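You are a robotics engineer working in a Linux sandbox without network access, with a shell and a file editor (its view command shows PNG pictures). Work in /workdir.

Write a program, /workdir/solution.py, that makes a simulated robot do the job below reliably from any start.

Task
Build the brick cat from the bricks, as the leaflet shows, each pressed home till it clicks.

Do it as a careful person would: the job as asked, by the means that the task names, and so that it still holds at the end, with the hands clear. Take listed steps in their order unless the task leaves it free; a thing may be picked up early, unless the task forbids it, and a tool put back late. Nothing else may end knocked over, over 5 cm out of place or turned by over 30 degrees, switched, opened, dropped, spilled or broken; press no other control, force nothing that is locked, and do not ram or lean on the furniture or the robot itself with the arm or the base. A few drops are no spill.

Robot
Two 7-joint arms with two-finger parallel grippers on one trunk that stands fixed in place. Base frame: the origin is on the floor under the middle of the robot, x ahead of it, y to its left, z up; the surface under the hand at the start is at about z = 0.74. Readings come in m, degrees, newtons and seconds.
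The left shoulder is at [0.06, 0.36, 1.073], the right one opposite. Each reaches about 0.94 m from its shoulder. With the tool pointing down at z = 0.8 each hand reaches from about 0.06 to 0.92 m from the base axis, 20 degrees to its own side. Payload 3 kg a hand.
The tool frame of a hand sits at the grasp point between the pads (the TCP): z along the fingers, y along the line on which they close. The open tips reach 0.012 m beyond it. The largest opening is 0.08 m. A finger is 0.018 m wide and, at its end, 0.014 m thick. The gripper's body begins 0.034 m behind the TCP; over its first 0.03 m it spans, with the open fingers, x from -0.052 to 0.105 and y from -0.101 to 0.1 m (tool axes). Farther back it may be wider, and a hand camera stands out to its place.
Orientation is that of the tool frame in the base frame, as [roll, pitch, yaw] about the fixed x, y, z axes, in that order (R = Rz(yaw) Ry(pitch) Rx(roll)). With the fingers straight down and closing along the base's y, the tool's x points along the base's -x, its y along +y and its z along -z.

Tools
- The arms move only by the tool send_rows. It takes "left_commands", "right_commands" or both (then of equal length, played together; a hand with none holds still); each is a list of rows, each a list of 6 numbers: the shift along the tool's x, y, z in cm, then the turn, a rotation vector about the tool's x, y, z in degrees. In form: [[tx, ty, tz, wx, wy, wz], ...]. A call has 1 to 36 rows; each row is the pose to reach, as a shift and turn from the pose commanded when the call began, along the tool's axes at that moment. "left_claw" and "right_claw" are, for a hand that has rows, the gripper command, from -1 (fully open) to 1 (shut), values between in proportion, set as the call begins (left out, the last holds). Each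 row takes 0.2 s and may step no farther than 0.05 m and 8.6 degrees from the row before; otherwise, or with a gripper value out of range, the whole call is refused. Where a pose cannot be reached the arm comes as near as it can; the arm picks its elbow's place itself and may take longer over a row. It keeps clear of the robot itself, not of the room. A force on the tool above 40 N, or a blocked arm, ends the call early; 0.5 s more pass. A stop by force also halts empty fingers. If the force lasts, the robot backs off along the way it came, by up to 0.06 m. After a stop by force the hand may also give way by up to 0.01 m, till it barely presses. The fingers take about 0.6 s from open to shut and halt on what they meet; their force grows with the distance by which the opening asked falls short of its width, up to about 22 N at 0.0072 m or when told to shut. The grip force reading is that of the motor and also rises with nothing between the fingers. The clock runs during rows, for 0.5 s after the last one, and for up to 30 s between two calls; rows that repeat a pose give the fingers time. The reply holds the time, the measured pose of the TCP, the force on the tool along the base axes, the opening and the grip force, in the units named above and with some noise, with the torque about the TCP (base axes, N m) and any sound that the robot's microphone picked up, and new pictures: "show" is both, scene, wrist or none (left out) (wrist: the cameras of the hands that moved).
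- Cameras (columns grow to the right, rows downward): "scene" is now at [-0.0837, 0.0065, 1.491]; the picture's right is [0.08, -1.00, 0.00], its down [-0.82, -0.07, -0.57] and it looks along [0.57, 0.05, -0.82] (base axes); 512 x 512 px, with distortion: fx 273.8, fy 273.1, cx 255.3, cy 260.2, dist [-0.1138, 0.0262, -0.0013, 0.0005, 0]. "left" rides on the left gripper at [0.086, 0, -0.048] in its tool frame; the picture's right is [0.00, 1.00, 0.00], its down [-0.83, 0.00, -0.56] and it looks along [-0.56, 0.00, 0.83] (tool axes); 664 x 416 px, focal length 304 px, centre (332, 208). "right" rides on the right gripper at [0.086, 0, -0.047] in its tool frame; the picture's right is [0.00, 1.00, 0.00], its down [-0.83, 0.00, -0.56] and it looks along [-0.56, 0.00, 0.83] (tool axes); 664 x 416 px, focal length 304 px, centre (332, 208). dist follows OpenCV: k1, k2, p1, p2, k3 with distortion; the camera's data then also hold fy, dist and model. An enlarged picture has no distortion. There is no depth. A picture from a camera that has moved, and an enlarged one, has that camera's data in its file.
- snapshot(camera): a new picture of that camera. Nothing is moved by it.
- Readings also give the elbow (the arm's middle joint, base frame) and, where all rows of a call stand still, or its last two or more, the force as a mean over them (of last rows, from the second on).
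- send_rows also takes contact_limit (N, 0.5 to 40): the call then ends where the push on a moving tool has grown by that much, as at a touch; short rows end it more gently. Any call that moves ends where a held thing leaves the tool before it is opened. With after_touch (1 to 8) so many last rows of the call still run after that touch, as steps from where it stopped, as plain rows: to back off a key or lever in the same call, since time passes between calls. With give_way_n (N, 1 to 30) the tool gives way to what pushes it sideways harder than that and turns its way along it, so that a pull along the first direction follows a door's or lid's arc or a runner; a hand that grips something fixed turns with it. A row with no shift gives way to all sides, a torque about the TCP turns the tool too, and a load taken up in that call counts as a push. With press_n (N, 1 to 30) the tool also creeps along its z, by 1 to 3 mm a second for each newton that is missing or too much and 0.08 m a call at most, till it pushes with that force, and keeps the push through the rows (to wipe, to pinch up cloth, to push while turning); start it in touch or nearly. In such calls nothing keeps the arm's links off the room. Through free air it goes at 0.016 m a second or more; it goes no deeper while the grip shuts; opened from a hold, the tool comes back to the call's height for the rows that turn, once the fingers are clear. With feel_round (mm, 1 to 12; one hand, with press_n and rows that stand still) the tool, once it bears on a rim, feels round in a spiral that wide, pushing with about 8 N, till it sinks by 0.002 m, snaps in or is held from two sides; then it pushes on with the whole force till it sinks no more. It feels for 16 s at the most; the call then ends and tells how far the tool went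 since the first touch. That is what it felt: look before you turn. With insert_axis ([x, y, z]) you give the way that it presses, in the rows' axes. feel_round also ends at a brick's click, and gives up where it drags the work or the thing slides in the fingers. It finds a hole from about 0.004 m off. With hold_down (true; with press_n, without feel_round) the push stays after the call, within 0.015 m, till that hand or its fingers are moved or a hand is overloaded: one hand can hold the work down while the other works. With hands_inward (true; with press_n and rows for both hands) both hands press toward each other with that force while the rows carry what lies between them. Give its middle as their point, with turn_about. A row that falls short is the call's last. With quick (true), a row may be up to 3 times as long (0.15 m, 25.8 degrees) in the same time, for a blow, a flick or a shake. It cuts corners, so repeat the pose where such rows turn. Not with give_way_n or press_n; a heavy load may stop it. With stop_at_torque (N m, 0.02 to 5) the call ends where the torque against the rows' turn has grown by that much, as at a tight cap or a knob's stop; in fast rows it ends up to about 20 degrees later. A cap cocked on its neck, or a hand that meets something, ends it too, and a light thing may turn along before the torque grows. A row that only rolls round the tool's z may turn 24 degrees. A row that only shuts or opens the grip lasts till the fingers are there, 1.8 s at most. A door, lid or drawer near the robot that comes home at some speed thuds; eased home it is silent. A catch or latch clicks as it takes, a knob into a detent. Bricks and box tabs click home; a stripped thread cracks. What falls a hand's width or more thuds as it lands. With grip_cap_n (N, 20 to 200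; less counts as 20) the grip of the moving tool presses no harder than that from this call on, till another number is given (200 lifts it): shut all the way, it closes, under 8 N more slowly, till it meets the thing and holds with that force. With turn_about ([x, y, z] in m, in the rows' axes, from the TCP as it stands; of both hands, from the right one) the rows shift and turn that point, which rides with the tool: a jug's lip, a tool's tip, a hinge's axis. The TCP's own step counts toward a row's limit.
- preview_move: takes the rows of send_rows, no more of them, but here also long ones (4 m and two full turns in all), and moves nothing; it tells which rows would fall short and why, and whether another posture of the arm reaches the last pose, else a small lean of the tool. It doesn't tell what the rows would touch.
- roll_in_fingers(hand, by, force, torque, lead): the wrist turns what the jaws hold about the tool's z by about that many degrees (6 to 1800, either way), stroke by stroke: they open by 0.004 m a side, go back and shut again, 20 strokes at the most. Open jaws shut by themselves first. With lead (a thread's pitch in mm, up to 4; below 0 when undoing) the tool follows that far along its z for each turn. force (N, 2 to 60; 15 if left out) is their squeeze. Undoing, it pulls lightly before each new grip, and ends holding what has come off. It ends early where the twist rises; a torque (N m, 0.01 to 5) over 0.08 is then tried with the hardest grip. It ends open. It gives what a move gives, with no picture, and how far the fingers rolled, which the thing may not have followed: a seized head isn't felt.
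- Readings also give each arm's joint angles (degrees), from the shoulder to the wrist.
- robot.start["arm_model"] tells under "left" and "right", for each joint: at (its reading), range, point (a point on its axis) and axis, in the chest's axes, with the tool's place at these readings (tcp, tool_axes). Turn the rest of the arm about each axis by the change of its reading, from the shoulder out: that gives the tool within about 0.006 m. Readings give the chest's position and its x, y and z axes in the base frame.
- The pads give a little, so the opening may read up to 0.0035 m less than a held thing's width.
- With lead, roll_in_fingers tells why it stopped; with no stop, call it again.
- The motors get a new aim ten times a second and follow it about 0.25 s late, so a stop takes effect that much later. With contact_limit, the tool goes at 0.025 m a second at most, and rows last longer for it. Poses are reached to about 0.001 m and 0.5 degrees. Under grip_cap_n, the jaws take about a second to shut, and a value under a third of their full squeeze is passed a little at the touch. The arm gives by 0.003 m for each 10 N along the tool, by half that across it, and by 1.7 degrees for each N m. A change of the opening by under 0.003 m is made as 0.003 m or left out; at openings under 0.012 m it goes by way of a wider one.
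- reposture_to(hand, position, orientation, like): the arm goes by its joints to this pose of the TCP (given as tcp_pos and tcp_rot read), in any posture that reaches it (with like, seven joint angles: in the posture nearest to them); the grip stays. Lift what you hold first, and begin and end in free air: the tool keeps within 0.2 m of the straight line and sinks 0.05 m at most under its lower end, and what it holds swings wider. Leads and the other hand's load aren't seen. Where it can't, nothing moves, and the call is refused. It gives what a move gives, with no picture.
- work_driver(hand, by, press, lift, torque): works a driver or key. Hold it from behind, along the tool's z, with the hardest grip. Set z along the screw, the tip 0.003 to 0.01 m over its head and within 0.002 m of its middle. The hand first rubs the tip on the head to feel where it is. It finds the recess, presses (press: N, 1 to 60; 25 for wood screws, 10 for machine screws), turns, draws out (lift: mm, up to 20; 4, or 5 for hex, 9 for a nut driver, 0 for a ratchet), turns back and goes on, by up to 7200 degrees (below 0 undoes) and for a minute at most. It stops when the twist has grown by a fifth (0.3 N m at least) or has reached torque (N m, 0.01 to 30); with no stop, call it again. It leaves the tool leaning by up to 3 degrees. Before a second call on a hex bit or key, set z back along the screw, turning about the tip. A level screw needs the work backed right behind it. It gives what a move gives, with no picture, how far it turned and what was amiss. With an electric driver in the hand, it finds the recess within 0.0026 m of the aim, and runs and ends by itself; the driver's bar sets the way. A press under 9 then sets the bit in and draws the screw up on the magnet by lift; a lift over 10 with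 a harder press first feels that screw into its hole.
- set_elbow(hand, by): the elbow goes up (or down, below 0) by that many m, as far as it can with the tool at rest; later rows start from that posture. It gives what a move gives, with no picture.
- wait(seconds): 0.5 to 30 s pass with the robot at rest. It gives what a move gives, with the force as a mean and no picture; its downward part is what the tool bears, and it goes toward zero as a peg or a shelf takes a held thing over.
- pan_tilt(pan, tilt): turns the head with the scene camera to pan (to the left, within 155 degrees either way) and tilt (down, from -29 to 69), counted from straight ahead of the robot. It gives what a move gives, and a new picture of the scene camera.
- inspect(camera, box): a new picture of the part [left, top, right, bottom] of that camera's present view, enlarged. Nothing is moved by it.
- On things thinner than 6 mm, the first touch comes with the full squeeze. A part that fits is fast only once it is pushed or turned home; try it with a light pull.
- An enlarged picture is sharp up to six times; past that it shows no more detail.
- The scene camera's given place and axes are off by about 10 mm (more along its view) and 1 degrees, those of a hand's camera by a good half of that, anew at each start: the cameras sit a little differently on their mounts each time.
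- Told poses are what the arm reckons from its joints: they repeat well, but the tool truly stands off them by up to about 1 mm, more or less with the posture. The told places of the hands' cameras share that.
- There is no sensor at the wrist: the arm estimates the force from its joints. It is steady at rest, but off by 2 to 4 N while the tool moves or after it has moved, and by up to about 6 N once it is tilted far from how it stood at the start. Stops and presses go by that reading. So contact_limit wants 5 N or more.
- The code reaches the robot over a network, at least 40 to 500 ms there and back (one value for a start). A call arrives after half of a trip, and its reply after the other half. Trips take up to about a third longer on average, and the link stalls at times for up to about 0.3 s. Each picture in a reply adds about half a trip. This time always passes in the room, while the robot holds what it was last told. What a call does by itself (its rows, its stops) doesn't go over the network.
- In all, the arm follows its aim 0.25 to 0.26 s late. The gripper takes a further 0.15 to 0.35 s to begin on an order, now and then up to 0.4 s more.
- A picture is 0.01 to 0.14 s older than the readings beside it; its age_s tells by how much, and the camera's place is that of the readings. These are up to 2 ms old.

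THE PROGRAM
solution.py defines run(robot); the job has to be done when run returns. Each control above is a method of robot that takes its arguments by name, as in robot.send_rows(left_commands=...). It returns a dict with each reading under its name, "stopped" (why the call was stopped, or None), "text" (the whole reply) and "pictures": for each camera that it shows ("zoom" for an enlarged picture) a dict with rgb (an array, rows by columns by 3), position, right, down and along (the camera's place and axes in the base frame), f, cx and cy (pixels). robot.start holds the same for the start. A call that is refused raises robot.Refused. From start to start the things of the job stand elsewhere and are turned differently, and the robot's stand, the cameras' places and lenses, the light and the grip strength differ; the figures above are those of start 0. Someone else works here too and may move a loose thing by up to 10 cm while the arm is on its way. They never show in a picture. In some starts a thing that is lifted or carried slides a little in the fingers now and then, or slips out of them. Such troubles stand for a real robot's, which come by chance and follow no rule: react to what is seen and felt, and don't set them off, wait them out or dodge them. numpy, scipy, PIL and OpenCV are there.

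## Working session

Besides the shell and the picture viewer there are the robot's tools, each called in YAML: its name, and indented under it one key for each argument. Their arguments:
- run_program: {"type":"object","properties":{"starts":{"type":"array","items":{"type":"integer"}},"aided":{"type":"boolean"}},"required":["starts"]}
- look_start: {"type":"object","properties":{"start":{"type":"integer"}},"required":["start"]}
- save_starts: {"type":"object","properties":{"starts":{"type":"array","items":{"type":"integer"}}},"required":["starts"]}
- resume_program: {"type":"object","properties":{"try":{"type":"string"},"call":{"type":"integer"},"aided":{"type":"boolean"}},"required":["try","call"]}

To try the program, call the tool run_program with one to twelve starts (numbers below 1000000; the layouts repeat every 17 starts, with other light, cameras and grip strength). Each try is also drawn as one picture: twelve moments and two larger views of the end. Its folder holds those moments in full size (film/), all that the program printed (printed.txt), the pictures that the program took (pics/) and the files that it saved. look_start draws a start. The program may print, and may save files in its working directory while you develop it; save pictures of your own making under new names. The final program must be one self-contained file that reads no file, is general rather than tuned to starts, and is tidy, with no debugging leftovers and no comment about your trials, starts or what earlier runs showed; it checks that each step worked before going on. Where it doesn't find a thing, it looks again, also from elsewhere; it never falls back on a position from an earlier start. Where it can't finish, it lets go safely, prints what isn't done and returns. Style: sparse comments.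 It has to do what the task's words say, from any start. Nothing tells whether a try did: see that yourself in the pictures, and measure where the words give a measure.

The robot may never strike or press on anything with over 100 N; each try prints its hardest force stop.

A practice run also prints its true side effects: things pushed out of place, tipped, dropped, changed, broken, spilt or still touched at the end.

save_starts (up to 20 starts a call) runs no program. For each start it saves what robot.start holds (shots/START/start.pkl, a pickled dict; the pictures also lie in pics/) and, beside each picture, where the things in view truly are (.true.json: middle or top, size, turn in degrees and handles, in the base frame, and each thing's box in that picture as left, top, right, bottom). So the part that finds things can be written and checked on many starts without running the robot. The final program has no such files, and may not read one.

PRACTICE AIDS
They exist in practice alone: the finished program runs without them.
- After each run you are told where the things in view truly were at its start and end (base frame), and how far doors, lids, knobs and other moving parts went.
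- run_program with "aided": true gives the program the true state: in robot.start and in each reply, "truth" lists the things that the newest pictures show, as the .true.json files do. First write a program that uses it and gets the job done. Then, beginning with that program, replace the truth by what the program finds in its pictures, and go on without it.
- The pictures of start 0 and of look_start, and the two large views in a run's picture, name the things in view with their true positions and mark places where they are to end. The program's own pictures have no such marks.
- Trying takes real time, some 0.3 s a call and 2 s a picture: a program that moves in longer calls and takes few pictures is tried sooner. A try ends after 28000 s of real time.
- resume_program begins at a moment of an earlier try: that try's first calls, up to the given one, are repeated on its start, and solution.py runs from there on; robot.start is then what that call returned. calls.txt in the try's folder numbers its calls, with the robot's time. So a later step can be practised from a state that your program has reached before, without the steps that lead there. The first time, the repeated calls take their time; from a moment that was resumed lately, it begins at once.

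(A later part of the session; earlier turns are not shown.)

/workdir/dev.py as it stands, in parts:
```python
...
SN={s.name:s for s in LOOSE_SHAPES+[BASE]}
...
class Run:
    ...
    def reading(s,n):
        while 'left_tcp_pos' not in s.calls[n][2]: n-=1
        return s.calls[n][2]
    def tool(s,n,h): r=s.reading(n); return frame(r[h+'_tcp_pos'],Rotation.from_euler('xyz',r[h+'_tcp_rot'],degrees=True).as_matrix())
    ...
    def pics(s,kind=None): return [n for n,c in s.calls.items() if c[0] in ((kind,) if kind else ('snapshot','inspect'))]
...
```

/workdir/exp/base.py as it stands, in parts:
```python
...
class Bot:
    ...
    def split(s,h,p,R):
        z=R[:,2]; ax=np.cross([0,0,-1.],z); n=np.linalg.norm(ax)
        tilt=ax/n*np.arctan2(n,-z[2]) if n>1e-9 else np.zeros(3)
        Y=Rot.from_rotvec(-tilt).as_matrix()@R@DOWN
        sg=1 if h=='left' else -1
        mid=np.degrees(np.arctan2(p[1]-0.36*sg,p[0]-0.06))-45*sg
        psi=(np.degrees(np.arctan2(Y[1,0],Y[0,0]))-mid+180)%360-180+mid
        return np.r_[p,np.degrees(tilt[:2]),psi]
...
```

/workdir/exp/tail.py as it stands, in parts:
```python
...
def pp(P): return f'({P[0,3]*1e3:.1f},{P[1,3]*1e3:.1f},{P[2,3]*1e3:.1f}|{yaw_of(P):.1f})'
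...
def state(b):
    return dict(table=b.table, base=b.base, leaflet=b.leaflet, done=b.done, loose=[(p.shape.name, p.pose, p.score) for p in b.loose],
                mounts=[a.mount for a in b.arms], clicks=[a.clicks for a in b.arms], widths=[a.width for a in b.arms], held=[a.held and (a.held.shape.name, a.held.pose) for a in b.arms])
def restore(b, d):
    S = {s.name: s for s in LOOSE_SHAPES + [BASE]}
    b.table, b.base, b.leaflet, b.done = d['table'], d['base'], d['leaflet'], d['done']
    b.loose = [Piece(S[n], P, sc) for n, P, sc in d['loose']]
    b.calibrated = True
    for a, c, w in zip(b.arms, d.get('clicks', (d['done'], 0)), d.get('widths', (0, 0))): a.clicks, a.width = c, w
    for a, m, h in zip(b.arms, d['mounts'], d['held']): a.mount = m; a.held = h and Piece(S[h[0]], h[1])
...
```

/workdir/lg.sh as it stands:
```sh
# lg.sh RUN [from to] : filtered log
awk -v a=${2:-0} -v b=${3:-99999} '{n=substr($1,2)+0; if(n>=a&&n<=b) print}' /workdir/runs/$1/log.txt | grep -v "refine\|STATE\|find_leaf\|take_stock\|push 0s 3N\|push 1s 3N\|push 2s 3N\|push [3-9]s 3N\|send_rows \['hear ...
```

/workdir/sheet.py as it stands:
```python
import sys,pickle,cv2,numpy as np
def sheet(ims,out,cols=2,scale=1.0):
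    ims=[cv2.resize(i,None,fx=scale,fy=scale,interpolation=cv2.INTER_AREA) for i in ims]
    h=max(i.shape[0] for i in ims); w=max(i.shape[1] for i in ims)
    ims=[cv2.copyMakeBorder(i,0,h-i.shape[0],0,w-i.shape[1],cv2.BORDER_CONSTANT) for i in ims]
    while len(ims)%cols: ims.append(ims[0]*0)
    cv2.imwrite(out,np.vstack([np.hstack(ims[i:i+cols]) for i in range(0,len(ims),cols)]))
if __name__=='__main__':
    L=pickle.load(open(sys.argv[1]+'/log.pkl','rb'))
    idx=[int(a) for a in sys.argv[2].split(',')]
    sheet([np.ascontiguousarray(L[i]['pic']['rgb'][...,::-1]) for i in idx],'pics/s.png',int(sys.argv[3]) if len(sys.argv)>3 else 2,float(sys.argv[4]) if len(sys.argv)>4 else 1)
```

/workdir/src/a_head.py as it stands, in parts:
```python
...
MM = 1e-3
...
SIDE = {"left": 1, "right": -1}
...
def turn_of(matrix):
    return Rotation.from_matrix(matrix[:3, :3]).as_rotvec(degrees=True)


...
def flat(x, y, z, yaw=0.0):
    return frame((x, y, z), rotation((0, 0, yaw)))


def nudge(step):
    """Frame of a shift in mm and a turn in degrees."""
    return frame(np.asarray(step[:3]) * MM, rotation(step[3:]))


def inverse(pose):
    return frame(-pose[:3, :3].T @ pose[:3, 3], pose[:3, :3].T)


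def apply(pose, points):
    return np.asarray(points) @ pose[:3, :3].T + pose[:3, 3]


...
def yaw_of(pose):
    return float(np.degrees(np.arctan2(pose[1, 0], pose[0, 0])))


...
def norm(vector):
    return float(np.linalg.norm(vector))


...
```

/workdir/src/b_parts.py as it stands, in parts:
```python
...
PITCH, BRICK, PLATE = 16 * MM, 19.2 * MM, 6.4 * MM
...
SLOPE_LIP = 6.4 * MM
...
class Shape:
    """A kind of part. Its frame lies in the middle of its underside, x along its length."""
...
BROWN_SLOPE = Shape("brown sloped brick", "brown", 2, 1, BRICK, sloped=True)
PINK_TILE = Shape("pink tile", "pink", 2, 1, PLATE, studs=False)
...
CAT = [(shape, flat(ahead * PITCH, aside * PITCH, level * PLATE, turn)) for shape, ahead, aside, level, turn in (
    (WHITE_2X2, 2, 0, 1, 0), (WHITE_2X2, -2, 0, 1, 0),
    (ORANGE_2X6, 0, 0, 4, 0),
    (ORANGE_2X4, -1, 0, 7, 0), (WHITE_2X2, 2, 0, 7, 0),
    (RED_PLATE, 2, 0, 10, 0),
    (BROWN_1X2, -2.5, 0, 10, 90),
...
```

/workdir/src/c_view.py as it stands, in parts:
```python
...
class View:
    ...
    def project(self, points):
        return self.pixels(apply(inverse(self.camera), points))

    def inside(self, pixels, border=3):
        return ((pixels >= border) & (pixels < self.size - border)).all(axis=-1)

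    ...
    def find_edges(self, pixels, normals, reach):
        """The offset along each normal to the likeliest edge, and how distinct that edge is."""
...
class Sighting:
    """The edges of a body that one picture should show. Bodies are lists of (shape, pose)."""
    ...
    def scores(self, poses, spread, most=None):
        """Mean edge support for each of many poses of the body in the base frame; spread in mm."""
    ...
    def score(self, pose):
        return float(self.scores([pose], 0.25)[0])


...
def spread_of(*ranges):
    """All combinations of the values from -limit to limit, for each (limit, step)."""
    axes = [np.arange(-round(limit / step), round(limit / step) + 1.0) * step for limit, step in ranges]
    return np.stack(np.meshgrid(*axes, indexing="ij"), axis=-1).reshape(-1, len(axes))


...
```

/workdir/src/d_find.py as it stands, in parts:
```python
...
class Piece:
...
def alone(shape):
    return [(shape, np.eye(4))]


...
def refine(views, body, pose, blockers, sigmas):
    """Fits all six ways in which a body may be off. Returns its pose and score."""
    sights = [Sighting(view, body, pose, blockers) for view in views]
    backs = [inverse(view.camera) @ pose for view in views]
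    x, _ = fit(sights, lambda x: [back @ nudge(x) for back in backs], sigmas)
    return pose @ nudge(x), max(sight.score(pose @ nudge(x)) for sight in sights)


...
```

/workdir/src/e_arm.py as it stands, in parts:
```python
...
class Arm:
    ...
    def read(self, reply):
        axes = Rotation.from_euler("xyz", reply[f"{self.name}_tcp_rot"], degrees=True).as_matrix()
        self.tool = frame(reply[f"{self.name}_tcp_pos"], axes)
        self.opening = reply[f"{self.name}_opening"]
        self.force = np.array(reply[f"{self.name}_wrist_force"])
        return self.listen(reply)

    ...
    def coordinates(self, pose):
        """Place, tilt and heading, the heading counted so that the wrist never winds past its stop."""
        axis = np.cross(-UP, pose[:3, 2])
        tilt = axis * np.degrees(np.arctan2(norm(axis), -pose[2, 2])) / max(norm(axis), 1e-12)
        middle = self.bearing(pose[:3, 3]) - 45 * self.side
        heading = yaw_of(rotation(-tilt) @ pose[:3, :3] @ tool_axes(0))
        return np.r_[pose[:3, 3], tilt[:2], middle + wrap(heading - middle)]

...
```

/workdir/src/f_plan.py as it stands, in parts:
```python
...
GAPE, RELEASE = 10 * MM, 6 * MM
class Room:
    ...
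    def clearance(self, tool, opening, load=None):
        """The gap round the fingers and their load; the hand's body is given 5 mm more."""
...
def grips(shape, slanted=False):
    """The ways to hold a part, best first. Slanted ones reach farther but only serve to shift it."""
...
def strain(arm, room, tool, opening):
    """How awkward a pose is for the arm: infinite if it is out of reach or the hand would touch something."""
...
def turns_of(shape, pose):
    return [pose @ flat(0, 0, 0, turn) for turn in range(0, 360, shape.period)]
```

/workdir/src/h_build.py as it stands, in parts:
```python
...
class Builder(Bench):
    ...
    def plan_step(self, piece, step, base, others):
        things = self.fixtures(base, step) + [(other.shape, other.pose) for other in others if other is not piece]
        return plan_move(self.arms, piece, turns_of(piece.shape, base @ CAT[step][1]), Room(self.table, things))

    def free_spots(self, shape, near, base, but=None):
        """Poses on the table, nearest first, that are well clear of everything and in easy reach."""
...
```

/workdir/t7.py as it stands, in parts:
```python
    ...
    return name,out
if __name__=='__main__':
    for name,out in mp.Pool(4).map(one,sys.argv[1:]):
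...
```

View /tmp/a.png

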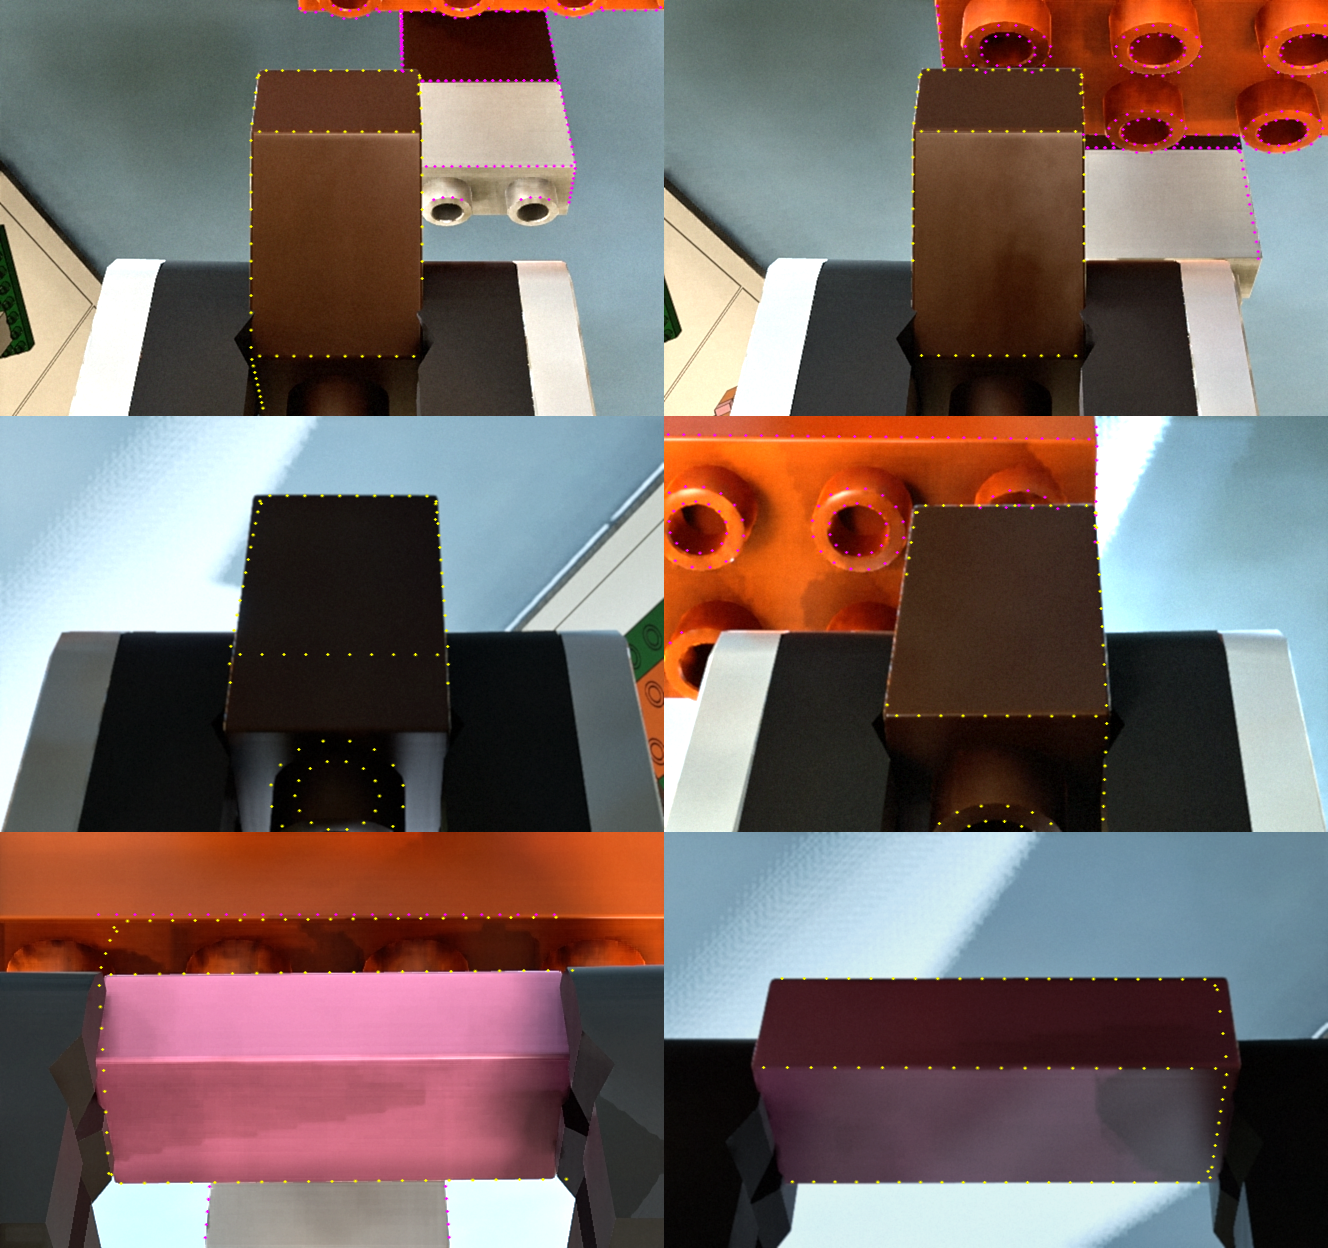

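```bash
cd /workdir; cat > t8.py <<'E'
from dev import *
import multiprocessing as mp
def cands(views, shape, before):
    view=views[0]; tool=view.tool; body=alone(shape); out=[]
    for stages in ([((1.2,.4),(1.2,.4),(0,1),.35)], [((1,.5),(10,.5),(0,1),.4)], [((9,1),(9,1),(24,3),.7),((1.2,.4),(1.2,.4),(3,1),.3)]):
        pose=tool@before
        for *ranges,spread in stages:
            moves=[nudge((x,0,z,0,p,0)) for x,z,p in spread_of(*ranges)]
            poses=tool@np.array(moves)@inverse(tool)@pose
            pose=poses[sum(Sighting(v,body,pose).scores(poses,spread,150) for v in views).argmax()]
        free=2 if len(stages)>1 else .05
        for sig in (free,.05):
            pose,_=refine(views,body,pose,(),(2,2,2,sig,sig,sig))
        sc=Sighting(views[1],body,pose).score(pose)
        out.append((inverse(tool)@pose,sc))
    return out
def one(name):
    r=Run(name); out=[]; last=None
    for n,st in sorted(r.states.items()):
        if 'home' not in st: last=st; continue
        i=list(SIDE).index(st['arm']); h=st['held'][i]
        if not h or last is None or not last['held'][i]: continue
        before=last['held'][i][1]; last=None
        vs=[r.view(n-1),r.view(n)]
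        c=cands(vs,SN[h[0]],before); ray=(before-st['mounts'][i])[:3,3]; ray/=norm(ray)
        out.append((name,n,h[0],[( (p-before)[:3,3]/MM, turn_of(p@inverse(before))[1], s) for p,s in c],ray))
    return out
if __name__=='__main__':
    names=[os.path.basename(d) for d in sorted(glob.glob('runs/020_*')+glob.glob('runs/018_*'))]
    res=sum(mp.Pool(2).map(one,names),[]); pickle.dump(res,open('/tmp/t8.pkl','wb'))
E
time python t8.py; python - <<'E'
import pickle,numpy as np
np.set_printoptions(precision=1,suppress=True)
res=pickle.load(open('/tmp/t8.pkl','rb')); by={}
for name,n,s,c,ray in res:
    sc=[x[2] for x in c]
    if max(sc)>sc[0]+.04 or sc[0]<.5: print(name[4:],n,s[:12],' | '.join(f'{d} {p:.0f} {q:.2f}' for d,p,q in c))
    else:
        d=c[0][0]; cr=np.array([ray[2],0,-ray[0]]); by.setdefault(s,[]).append((d@ray,d@cr,d[1],sc[0]))
np.set_printoptions(precision=2)
for s,v in by.items(): print(s,len(v),np.mean(v,0),np.std(v,0))
E
```

```text
start17 71 white 2x2 br [-0.5  0.   0.5] 0 0.15 | [-1.   0.2  4.8] 0 0.60 | [-0.6  0.2  4.7] 0 0.63
start17 237 white 1x2 br [-0.1  0.1  0.1] 0 0.64 | [-0.1  0.1  0.1] 0 0.64 | [-0.1  0.1  0.1] 0 0.69
start7 100 white 2x2 br [ 0.8 -0.  -0.3] 0 0.15 | [ 0.4 -0.   3.7] -0 0.66 | [0.4 0.  3.7] -0 0.66
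start103 351 pink tile [-0.6  0.2 -0.3] 0 0.72 | [-0.6  0.2 -0.3] 0 0.72 | [ 0.   0.2 -0.6] 0 0.79
start104 294 orange 2x4 b [ 0.1 -0.   0.1] 0 0.74 | [ 0.1 -0.   0.1] 0 0.74 | [ 0.2 -0.1  0.1] 0 0.78
start108 235 orange 2x4 b [ 0.2 -0.  -0.3] -0 0.95 | [ 0.2 -0.  -0.3] -0 0.95 | [ 0.1 -0.1 -0.3] -0 1.05
start108 281 brown sloped [ 0.   0.1 -0.2] 0 0.51 | [ 0.   0.1 -0.3] 0 0.51 | [0.9 0.1 0.4] 5 0.73
start108 439 brown sloped [ 0.5 -0.1 -0.2] 0 0.59 | [ 0.5 -0.1 -0.2] 0 0.59 | [ 2.  -0.1  0.1] 5 0.74
start110 298 orange 2x4 b [ 0.5  0.1 -0.1] -0 0.65 | [ 0.5  0.1 -0.1] -0 0.65 | [ 0.3 -0.  -0.1] -0 0.79
start112 188 white 2x2 br [ 0.6 -0.1 -0.5] -0 0.62 | [ 0.6 -0.1 -0.5] -0 0.62 | [ 0.4 -0.  -0.5] -0 0.71
start114 151 orange 2x4 b [-0.1 -0.  -0.1] -0 0.70 | [-0.1 -0.  -0.1] -0 0.70 | [-0.3 -0.1 -0.1] -0 0.74
white 2x2 brick 31 [ 0.07 -0.25  0.01  0.66] [0.39 0.17 0.11 0.04]
orange 2x6 brick 11 [-0.02 -0.16 -0.05  0.72] [0.33 0.32 0.15 0.05]
orange 2x4 brick 18 [-0.1  -0.07  0.02  0.73] [0.6  0.53 0.15 0.05]
red 2x2 plate 11 [ 0.36 -0.14  0.04  0.63] [0.33 0.13 0.11 0.04]
brown 1x2 brick 11 [ 0.19 -0.17 -0.05  0.65] [0.5  0.26 0.12 0.04]
orange 2x3 brick 11 [ 0.21 -0.25  0.05  0.73] [0.13 0.18 0.11 0.04]
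pink tile 10 [ 0.81 -0.32 -0.04  0.78] [0.73 0.37 0.11 0.03]
brown sloped brick 19 [ 0.39 -0.14 -0.01  0.61] [0.38 0.25 0.11 0.04]
white 1x2 brick 10 [ 0.07 -0.29  0.01  0.7 ] [0.28 0.13 0.12 0.03]
real	0m52.081s
user	1m28.407s
sys	0m1.758s
```

```bash
cd /workdir; cat > t9.py <<'E'
from dev import *
for d in sorted(glob.glob('runs/020_*')+glob.glob('runs/018_*')):
    r=Run(os.path.basename(d)); last=None
    for n,st in sorted(r.states.items()):
        if 'home' not in st: last=st; continue
        i=list(SIDE).index(st['arm']); h=st['held'][i]
        if not h or last is None or not last['held'][i] or 'slop' not in h[0]: continue
        before=last['held'][i][1]; last=None; v=r.view(n); P=v.tool@before; x,y=BROWN_SLOPE.size[:2]/2
        front=before[0,0]>0
        s=''
        for a,c in ([(x,0),(x,SLOPE_LIP),(0,BRICK)] if front else [(-x,0),(-x,BRICK),(0,BRICK)]):
            pts=apply(P,[(a,b,c) for b in np.linspace(-.8*y,.8*y,9)]); px=v.project(pts); sc=v.focal*MM/norm(pts[4]-v.camera[:3,3])
            if a==0 and not front: px=px[[0,-1]]
            o,w=v.find_edges(px,np.tile([0,1.],(len(px),1)),.7*sc); s+=f' {np.median(o)/sc:.2f}' if v.inside(px).all() else ' -'
        print(d[9:],n,'front' if front else 'rear',s,before[:3,3]/MM)
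E
python t9.py
```

```text
start17 296 front  -0.42 0.14 -0.66 [ 4.62  0.   20.12]
start17 317 rear  0.50 0.38 0.39 [-4.69  0.   20.49]
start3 338 front  0.27 0.82 0.06 [ 4.78  0.   20.26]
start3 387 front  0.42 1.15 0.37 [ 5.36  0.   19.95]
start39 312 front  0.51 1.10 0.29 [ 5.85  0.   20.49]
start103 371 rear  -0.02 0.03 0.04 [-5.64  0.   20.17]
start103 388 rear  0.26 0.01 0.19 [-4.82  0.   19.69]
start104 336 rear  0.10 0.07 0.06 [-4.81  0.   20.45]
start104 353 rear  0.13 -0.07 0.21 [-5.45  0.   20.05]
start106 325 rear  0.61 0.69 0.56 [-5.17  0.   20.59]
start106 420 front  -0.35 0.23 -0.50 [ 4.38  0.   19.93]
start106 481 rear  0.18 0.10 0.11 [-5.7  0.  19.4]
start108 281 front  0.17 0.74 -0.25 [ 5.44  0.   20.53]
start108 364 front  0.10 0.63 0.15 [ 5.59  0.   20.01]
start108 439 front  -0.17 0.49 -0.19 [ 4.7   0.   20.43]
start110 346 front  0.04 0.48 0.08 [ 5.15  0.   19.75]
start110 364 rear  0.43 0.44 0.42 [-5.07  0.   20.05]
start114 303 rear  0.05 -0.09 - [-5.25  0.   20.48]
start114 335 front  0.25 0.17 0.39 [ 5.36  0.   19.69]
start118 326 rear  0.23 0.15 -0.03 [-5.26  0.   20.51]
start118 351 front  0.02 0.21 0.19 [ 4.9   0.   19.69]
```

```bash
cd /workdir; sh lg.sh 020_start112 326 345 | cut -c1-250; python - <<'E'
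from dev import *
exec(open('exp/tail.py').read().split('STATES = {}')[0])
r=Run('020_start112'); st=r.state(322)
class R:
    start=r.calls[0][2]
    def snapshot(s,camera): return {'pictures':{camera:r.calls[1 if camera=='left' else 2][2]['pictures'][camera]}}
b=Builder(R()); restore(b,st); b.arms[1].held=None
print(pp(b.base),[(p.shape.name,pp(p.pose)) for p in b.loose])
t=Piece(PINK_TILE,flat(.64,-.14,b.table,83.3)); b.loose.append(t)
pl=b.plan_step(t,10,b.base,b.loose); print(pl and pl.cost)
room=b.room(t)
for g in grips(PINK_TILE)[:14]:
    print(f'{g.cost:.1f}',g.tool[:3,3]/MM,yaw_of(g.tool),[ (round(strain(a,room,t.pose@g.tool,g.opening),1),[round(strain(a,room,q@g.closed,g.width+RELEASE),1) for q in turns_of(PINK_TILE,b.base@CAT[10][1])]) for a in b.arms])
E
```

```text
[326] set_down 13s (640.0,-140.0,740.4|83.3)
[329] find_base 6s (690.4,-35.3,740.4|-97.4)
[329] prepare TROUBLE the pink tile cannot be reached
[329] work TROUBLE the pink tile cannot be reached
[331] find_base 6s (690.4,-36.0,740.4|-97.4)
[331] prepare TROUBLE the pink tile cannot be reached
[331] work TROUBLE the pink tile cannot be reached
[333] find_base 6s (690.4,-35.4,740.4|-97.4)
[333] prepare TROUBLE the pink tile cannot be reached
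[333] work TROUBLE the pink tile cannot be reached
[335] find_base 6s (690.4,-35.4,740.4|-98.1)
[335] prepare TROUBLE the pink tile cannot be reached
[335] work TROUBLE the pink tile cannot be reached
[337] find_base 6s (690.9,-35.8,740.4|-97.2)
[337] prepare TROUBLE the pink tile cannot be reached
[337] work TROUBLE the pink tile cannot be reached
[339] find_base 6s (690.9,-35.8,740.4|-97.9)
[339] prepare TROUBLE the pink tile cannot be reached
[339] work TROUBLE the pink tile cannot be reached
[341] find_base 5s (690.9,-35.8,740.4|-97.2)
[341] prepare TROUBLE the pink tile cannot be reached
[341] work TROUBLE the pink tile cannot be reached
[343] real 1255s cpu 224s
(690.2,-36.2,740.4|-97.6) [('brown sloped brick', '(720.1,139.2,740.4|80.6)'), ('brown sloped brick', '(579.3,158.8,740.4|136.9)')]
None
0.5 [ 0.  0. 13.] 180.0 [(inf, [inf, inf]), (inf, [inf, inf])]
0.5 [ 0.  0. 13.] -7.016709298534876e-15 [(inf, [inf, inf]), (inf, [inf, inf])]
0.8 [ 0.  0. 13.] -90.00000000000001 [(inf, [inf, inf]), (inf, [inf, inf])]
0.8 [ 0.  0. 13.] 89.99999999999999 [(inf, [inf, inf]), (inf, [inf, inf])]
1.5 [-4.  0. 13.] 180.0 [(inf, [inf, inf]), (inf, [inf, inf])]
1.5 [ 4.  0. 13.] 180.0 [(inf, [inf, inf]), (inf, [inf, inf])]
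1.5 [ 4. -0. 13.] -7.016709298534876e-15 [(inf, [inf, inf]), (inf, [inf, inf])]
1.5 [-4.  0. 13.] -7.016709298534876e-15 [(inf, [inf, inf]), (inf, [inf, inf])]
1.8 [-0. -4. 13.] -90.00000000000001 [(inf, [inf, inf]), (inf, [np.float64(2.7), inf])]
1.8 [ 0.  4. 13.] -90.00000000000001 [(inf, [inf, np.float64(4.6)]), (inf, [inf, inf])]
1.8 [ 0.  4. 13.] 89.99999999999999 [(inf, [inf, inf]), (inf, [inf, np.float64(2.7)])]
1.8 [-0. -4. 13.] 89.99999999999999 [(inf, [np.float64(4.6), inf]), (inf, [inf, inf])]
2.5 [-8.  0. 13.] 180.0 [(inf, [inf, inf]), (inf, [inf, inf])]
2.5 [ 8.  0. 13.] 180.0 [(inf, [inf, inf]), (inf, [inf, inf])]
```

```bash
cd /workdir; sh lg.sh 020_start103 140 160 | cut -c1-250; python - <<'E'
from dev import *
r=Run('020_start103')
for n in range(150,156):
    c=r.calls[n]; print(n,c[0],c[2].get('left_tcp_pos'),c[2].get('left_tcp_rot'),c[2].get('left_joint angles'),c[2].get('stopped'),[l for l in c[2]['text'].split('\n') if 'short' in l or 'reach' in l], np.round(c[1].get('left_commands',[[0]])[-1],1))
E
```

```text
[143] set_down 21s (780.0,120.0,739.8|69.0)
[150] pick 26s left white 2x2 brick (781.0,120.0,739.8|68.9) grip [0. 0. 20.] [0. -0. 68.92] op 0.0307 held [-0.5 0. 20.47]
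[151] send_rows ['stopped in row 4 (left hand): the held thing left the tool; the commanded pose is now the measured one']
[151] add_next TROUBLE the left hand was held up on its way
[151] work TROUBLE the left hand was held up on its way
[153] find_base 3s (692.4,-28.7,739.8|-106.3)
150 send_rows [0.7803, 0.1199, 0.7799] [179.8, 0.0, -111.0] [19.3, 61.0, -1.3, 66.3, 1.4, 52.9, 86.8] None [] [ 0.  0. -2.  0.  0.  0.]
151 send_rows [0.7344, 0.0507, 0.8029] [-179.9, 0.3, -108.8] [25.9, 54.3, -1.7, 75.2, 1.4, 50.4, 95.2] stopped in row 4 (left hand): the held thing left the tool; the commanded pose is now the measured one [] [13.9  3.1 -2.3  0.2  0.  -4.2]
152 send_rows [0.6592, 0.1664, 0.9242] [-179.8, -13.9, 179.9] [8.2, 30.9, 10.2, 95.3, -0.9, 67.5, 17.9] None [] [ -8.6  10.8 -12.1  -8.6  12.5  70.8]
153 snapshot None None None None [] [0]
154 inspect None None None None [] [0]
155 send_rows [0.769, 0.1002, 0.8441] [179.7, 0.1, -110.1] [22.3, 53.4, -3.2, 70.3, 3.0, 56.7, 88.7] None [] [-12.6  -6.6   5.1   8.3 -12.2 -69.6]
```

```bash
cd /workdir
cat >> dev.py <<'E'
def builder_at(name,n):
    g={}; exec(open('/workdir/exp/tail.py').read().split('STATES = {}')[0],globals())
    r=Run(name)
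    class R:
        start=r.calls[0][2]
        def snapshot(s,camera): return {'pictures':{camera:r.calls[1 if camera=='left' else 2][2]['pictures'][camera]}}
    b=Builder(R()); restore(b,r.state(n))
    for a in b.arms: a.tool=r.tool(n,a.name); a.opening=r.reading(n)[a.name+'_opening']
    return r,b
E
python - <<'E'
from dev import *
r,b=builder_at('020_start112',322); b.arms[1].held=None
t=Piece(PINK_TILE,flat(.64,-.14,b.table,83.3)); others=list(b.loose); b.loose.append(t)
spots=[(s,b.plan_step(Piece(t.shape,s),10,b.base,others)) for s in itertools.islice(b.free_spots(t.shape,t.pose,b.base,t),60)]
print([(pp(s),p and round(p.cost,1)) for s,p in spots if p][:8])
room=b.room(t); ok=[(g.cost,a.name,a.coordinates(t.pose@g.tool)[3:]) for g in grips(PINK_TILE,True) for a in b.arms if strain(a,room,t.pose@g.tool,g.opening)<np.inf]; print(len(grips(PINK_TILE,True)),len(ok),ok[:5])
print(max(room.clearance(t.pose@g.tool,g.opening) for g in grips(PINK_TILE,True)))
E
```

```text
[('(640.0,-160.0,740.4|173.3)', np.float64(4.6)), ('(620.0,-160.0,740.4|143.3)', np.float64(4.8)), ('(620.0,-160.0,740.4|173.3)', np.float64(4.6)), ('(660.0,-160.0,740.4|173.3)', np.float64(4.6)), ('(640.0,-180.0,740.4|143.3)', np.float64(4.8)), ('(640.0,-180.0,740.4|173.3)', np.float64(4.6)), ('(600.0,-140.0,740.4|143.3)', np.float64(4.8)), ('(620.0,-180.0,740.4|143.3)', np.float64(4.8))]
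168 15 [(np.float64(4.41), 'right', array([ 7.95, -0.93, 83.3 ])), (np.float64(5.91), 'right', array([ 7.95, -0.93, 83.3 ])), (np.float64(6.51), 'right', array([14.9 , -1.75, 83.3 ])), (np.float64(8.01), 'right', array([14.9 , -1.75, 83.3 ])), (np.float64(10.41), 'left', array([ 7.15, -3.59, 63.3 ]))]
0.012619870808767274
```

```bash
cd /workdir; cat > t9.py <<'E'
from dev import *
import dev
held=[];table=[]
for d in sorted(glob.glob('runs/020_*')+glob.glob('runs/018_*')):
    r=Run(os.path.basename(d)); last=None; seen=set()
    for n,st in sorted(r.states.items()):
        if 'home' not in st:
            last=st; continue
        i=list(SIDE).index(st['arm']); h=st['held'][i]
        if not h or last is None or not last['held'][i] or 'slop' not in h[0]: continue
        before=last['held'][i][1]; last=None
        if before[0,0]>0: held.append(([r.view(n-1),r.view(n)],r.view(n).tool@before))
    st=r.state(0)
    for n in r.pics('inspect'):
        if n<100:
            v=r.view(n)
            for nm,P,sc in r.state(n)['loose']:
                if 'slop' in nm and v.inside(v.project(apply(P,BROWN_SLOPE.hull.corners))).all() and v.focal>900: table.append(([v],P))
print(len(held),len(table))
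for lip in (6.0,6.4,6.8,7.2,7.6):
    dev.SLOPE_LIP=lip*MM; S=Shape('s','brown',2,1,BRICK,sloped=True)
    print(lip,[np.round(np.mean([refine(vs,alone(S),P,(),(2,2,2,.05,.05,y))[1] for vs,P in L]),3) for L,y in ((held,.05),(table,1))])
E
python t9.py
```

```text
11 1
6.0 [np.float64(0.639), np.float64(0.86)]
6.4 [np.float64(0.664), np.float64(0.896)]
6.8 [np.float64(0.737), np.float64(0.937)]
7.2 [np.float64(0.745), np.float64(0.934)]
7.6 [np.float64(0.683), np.float64(0.903)]
```

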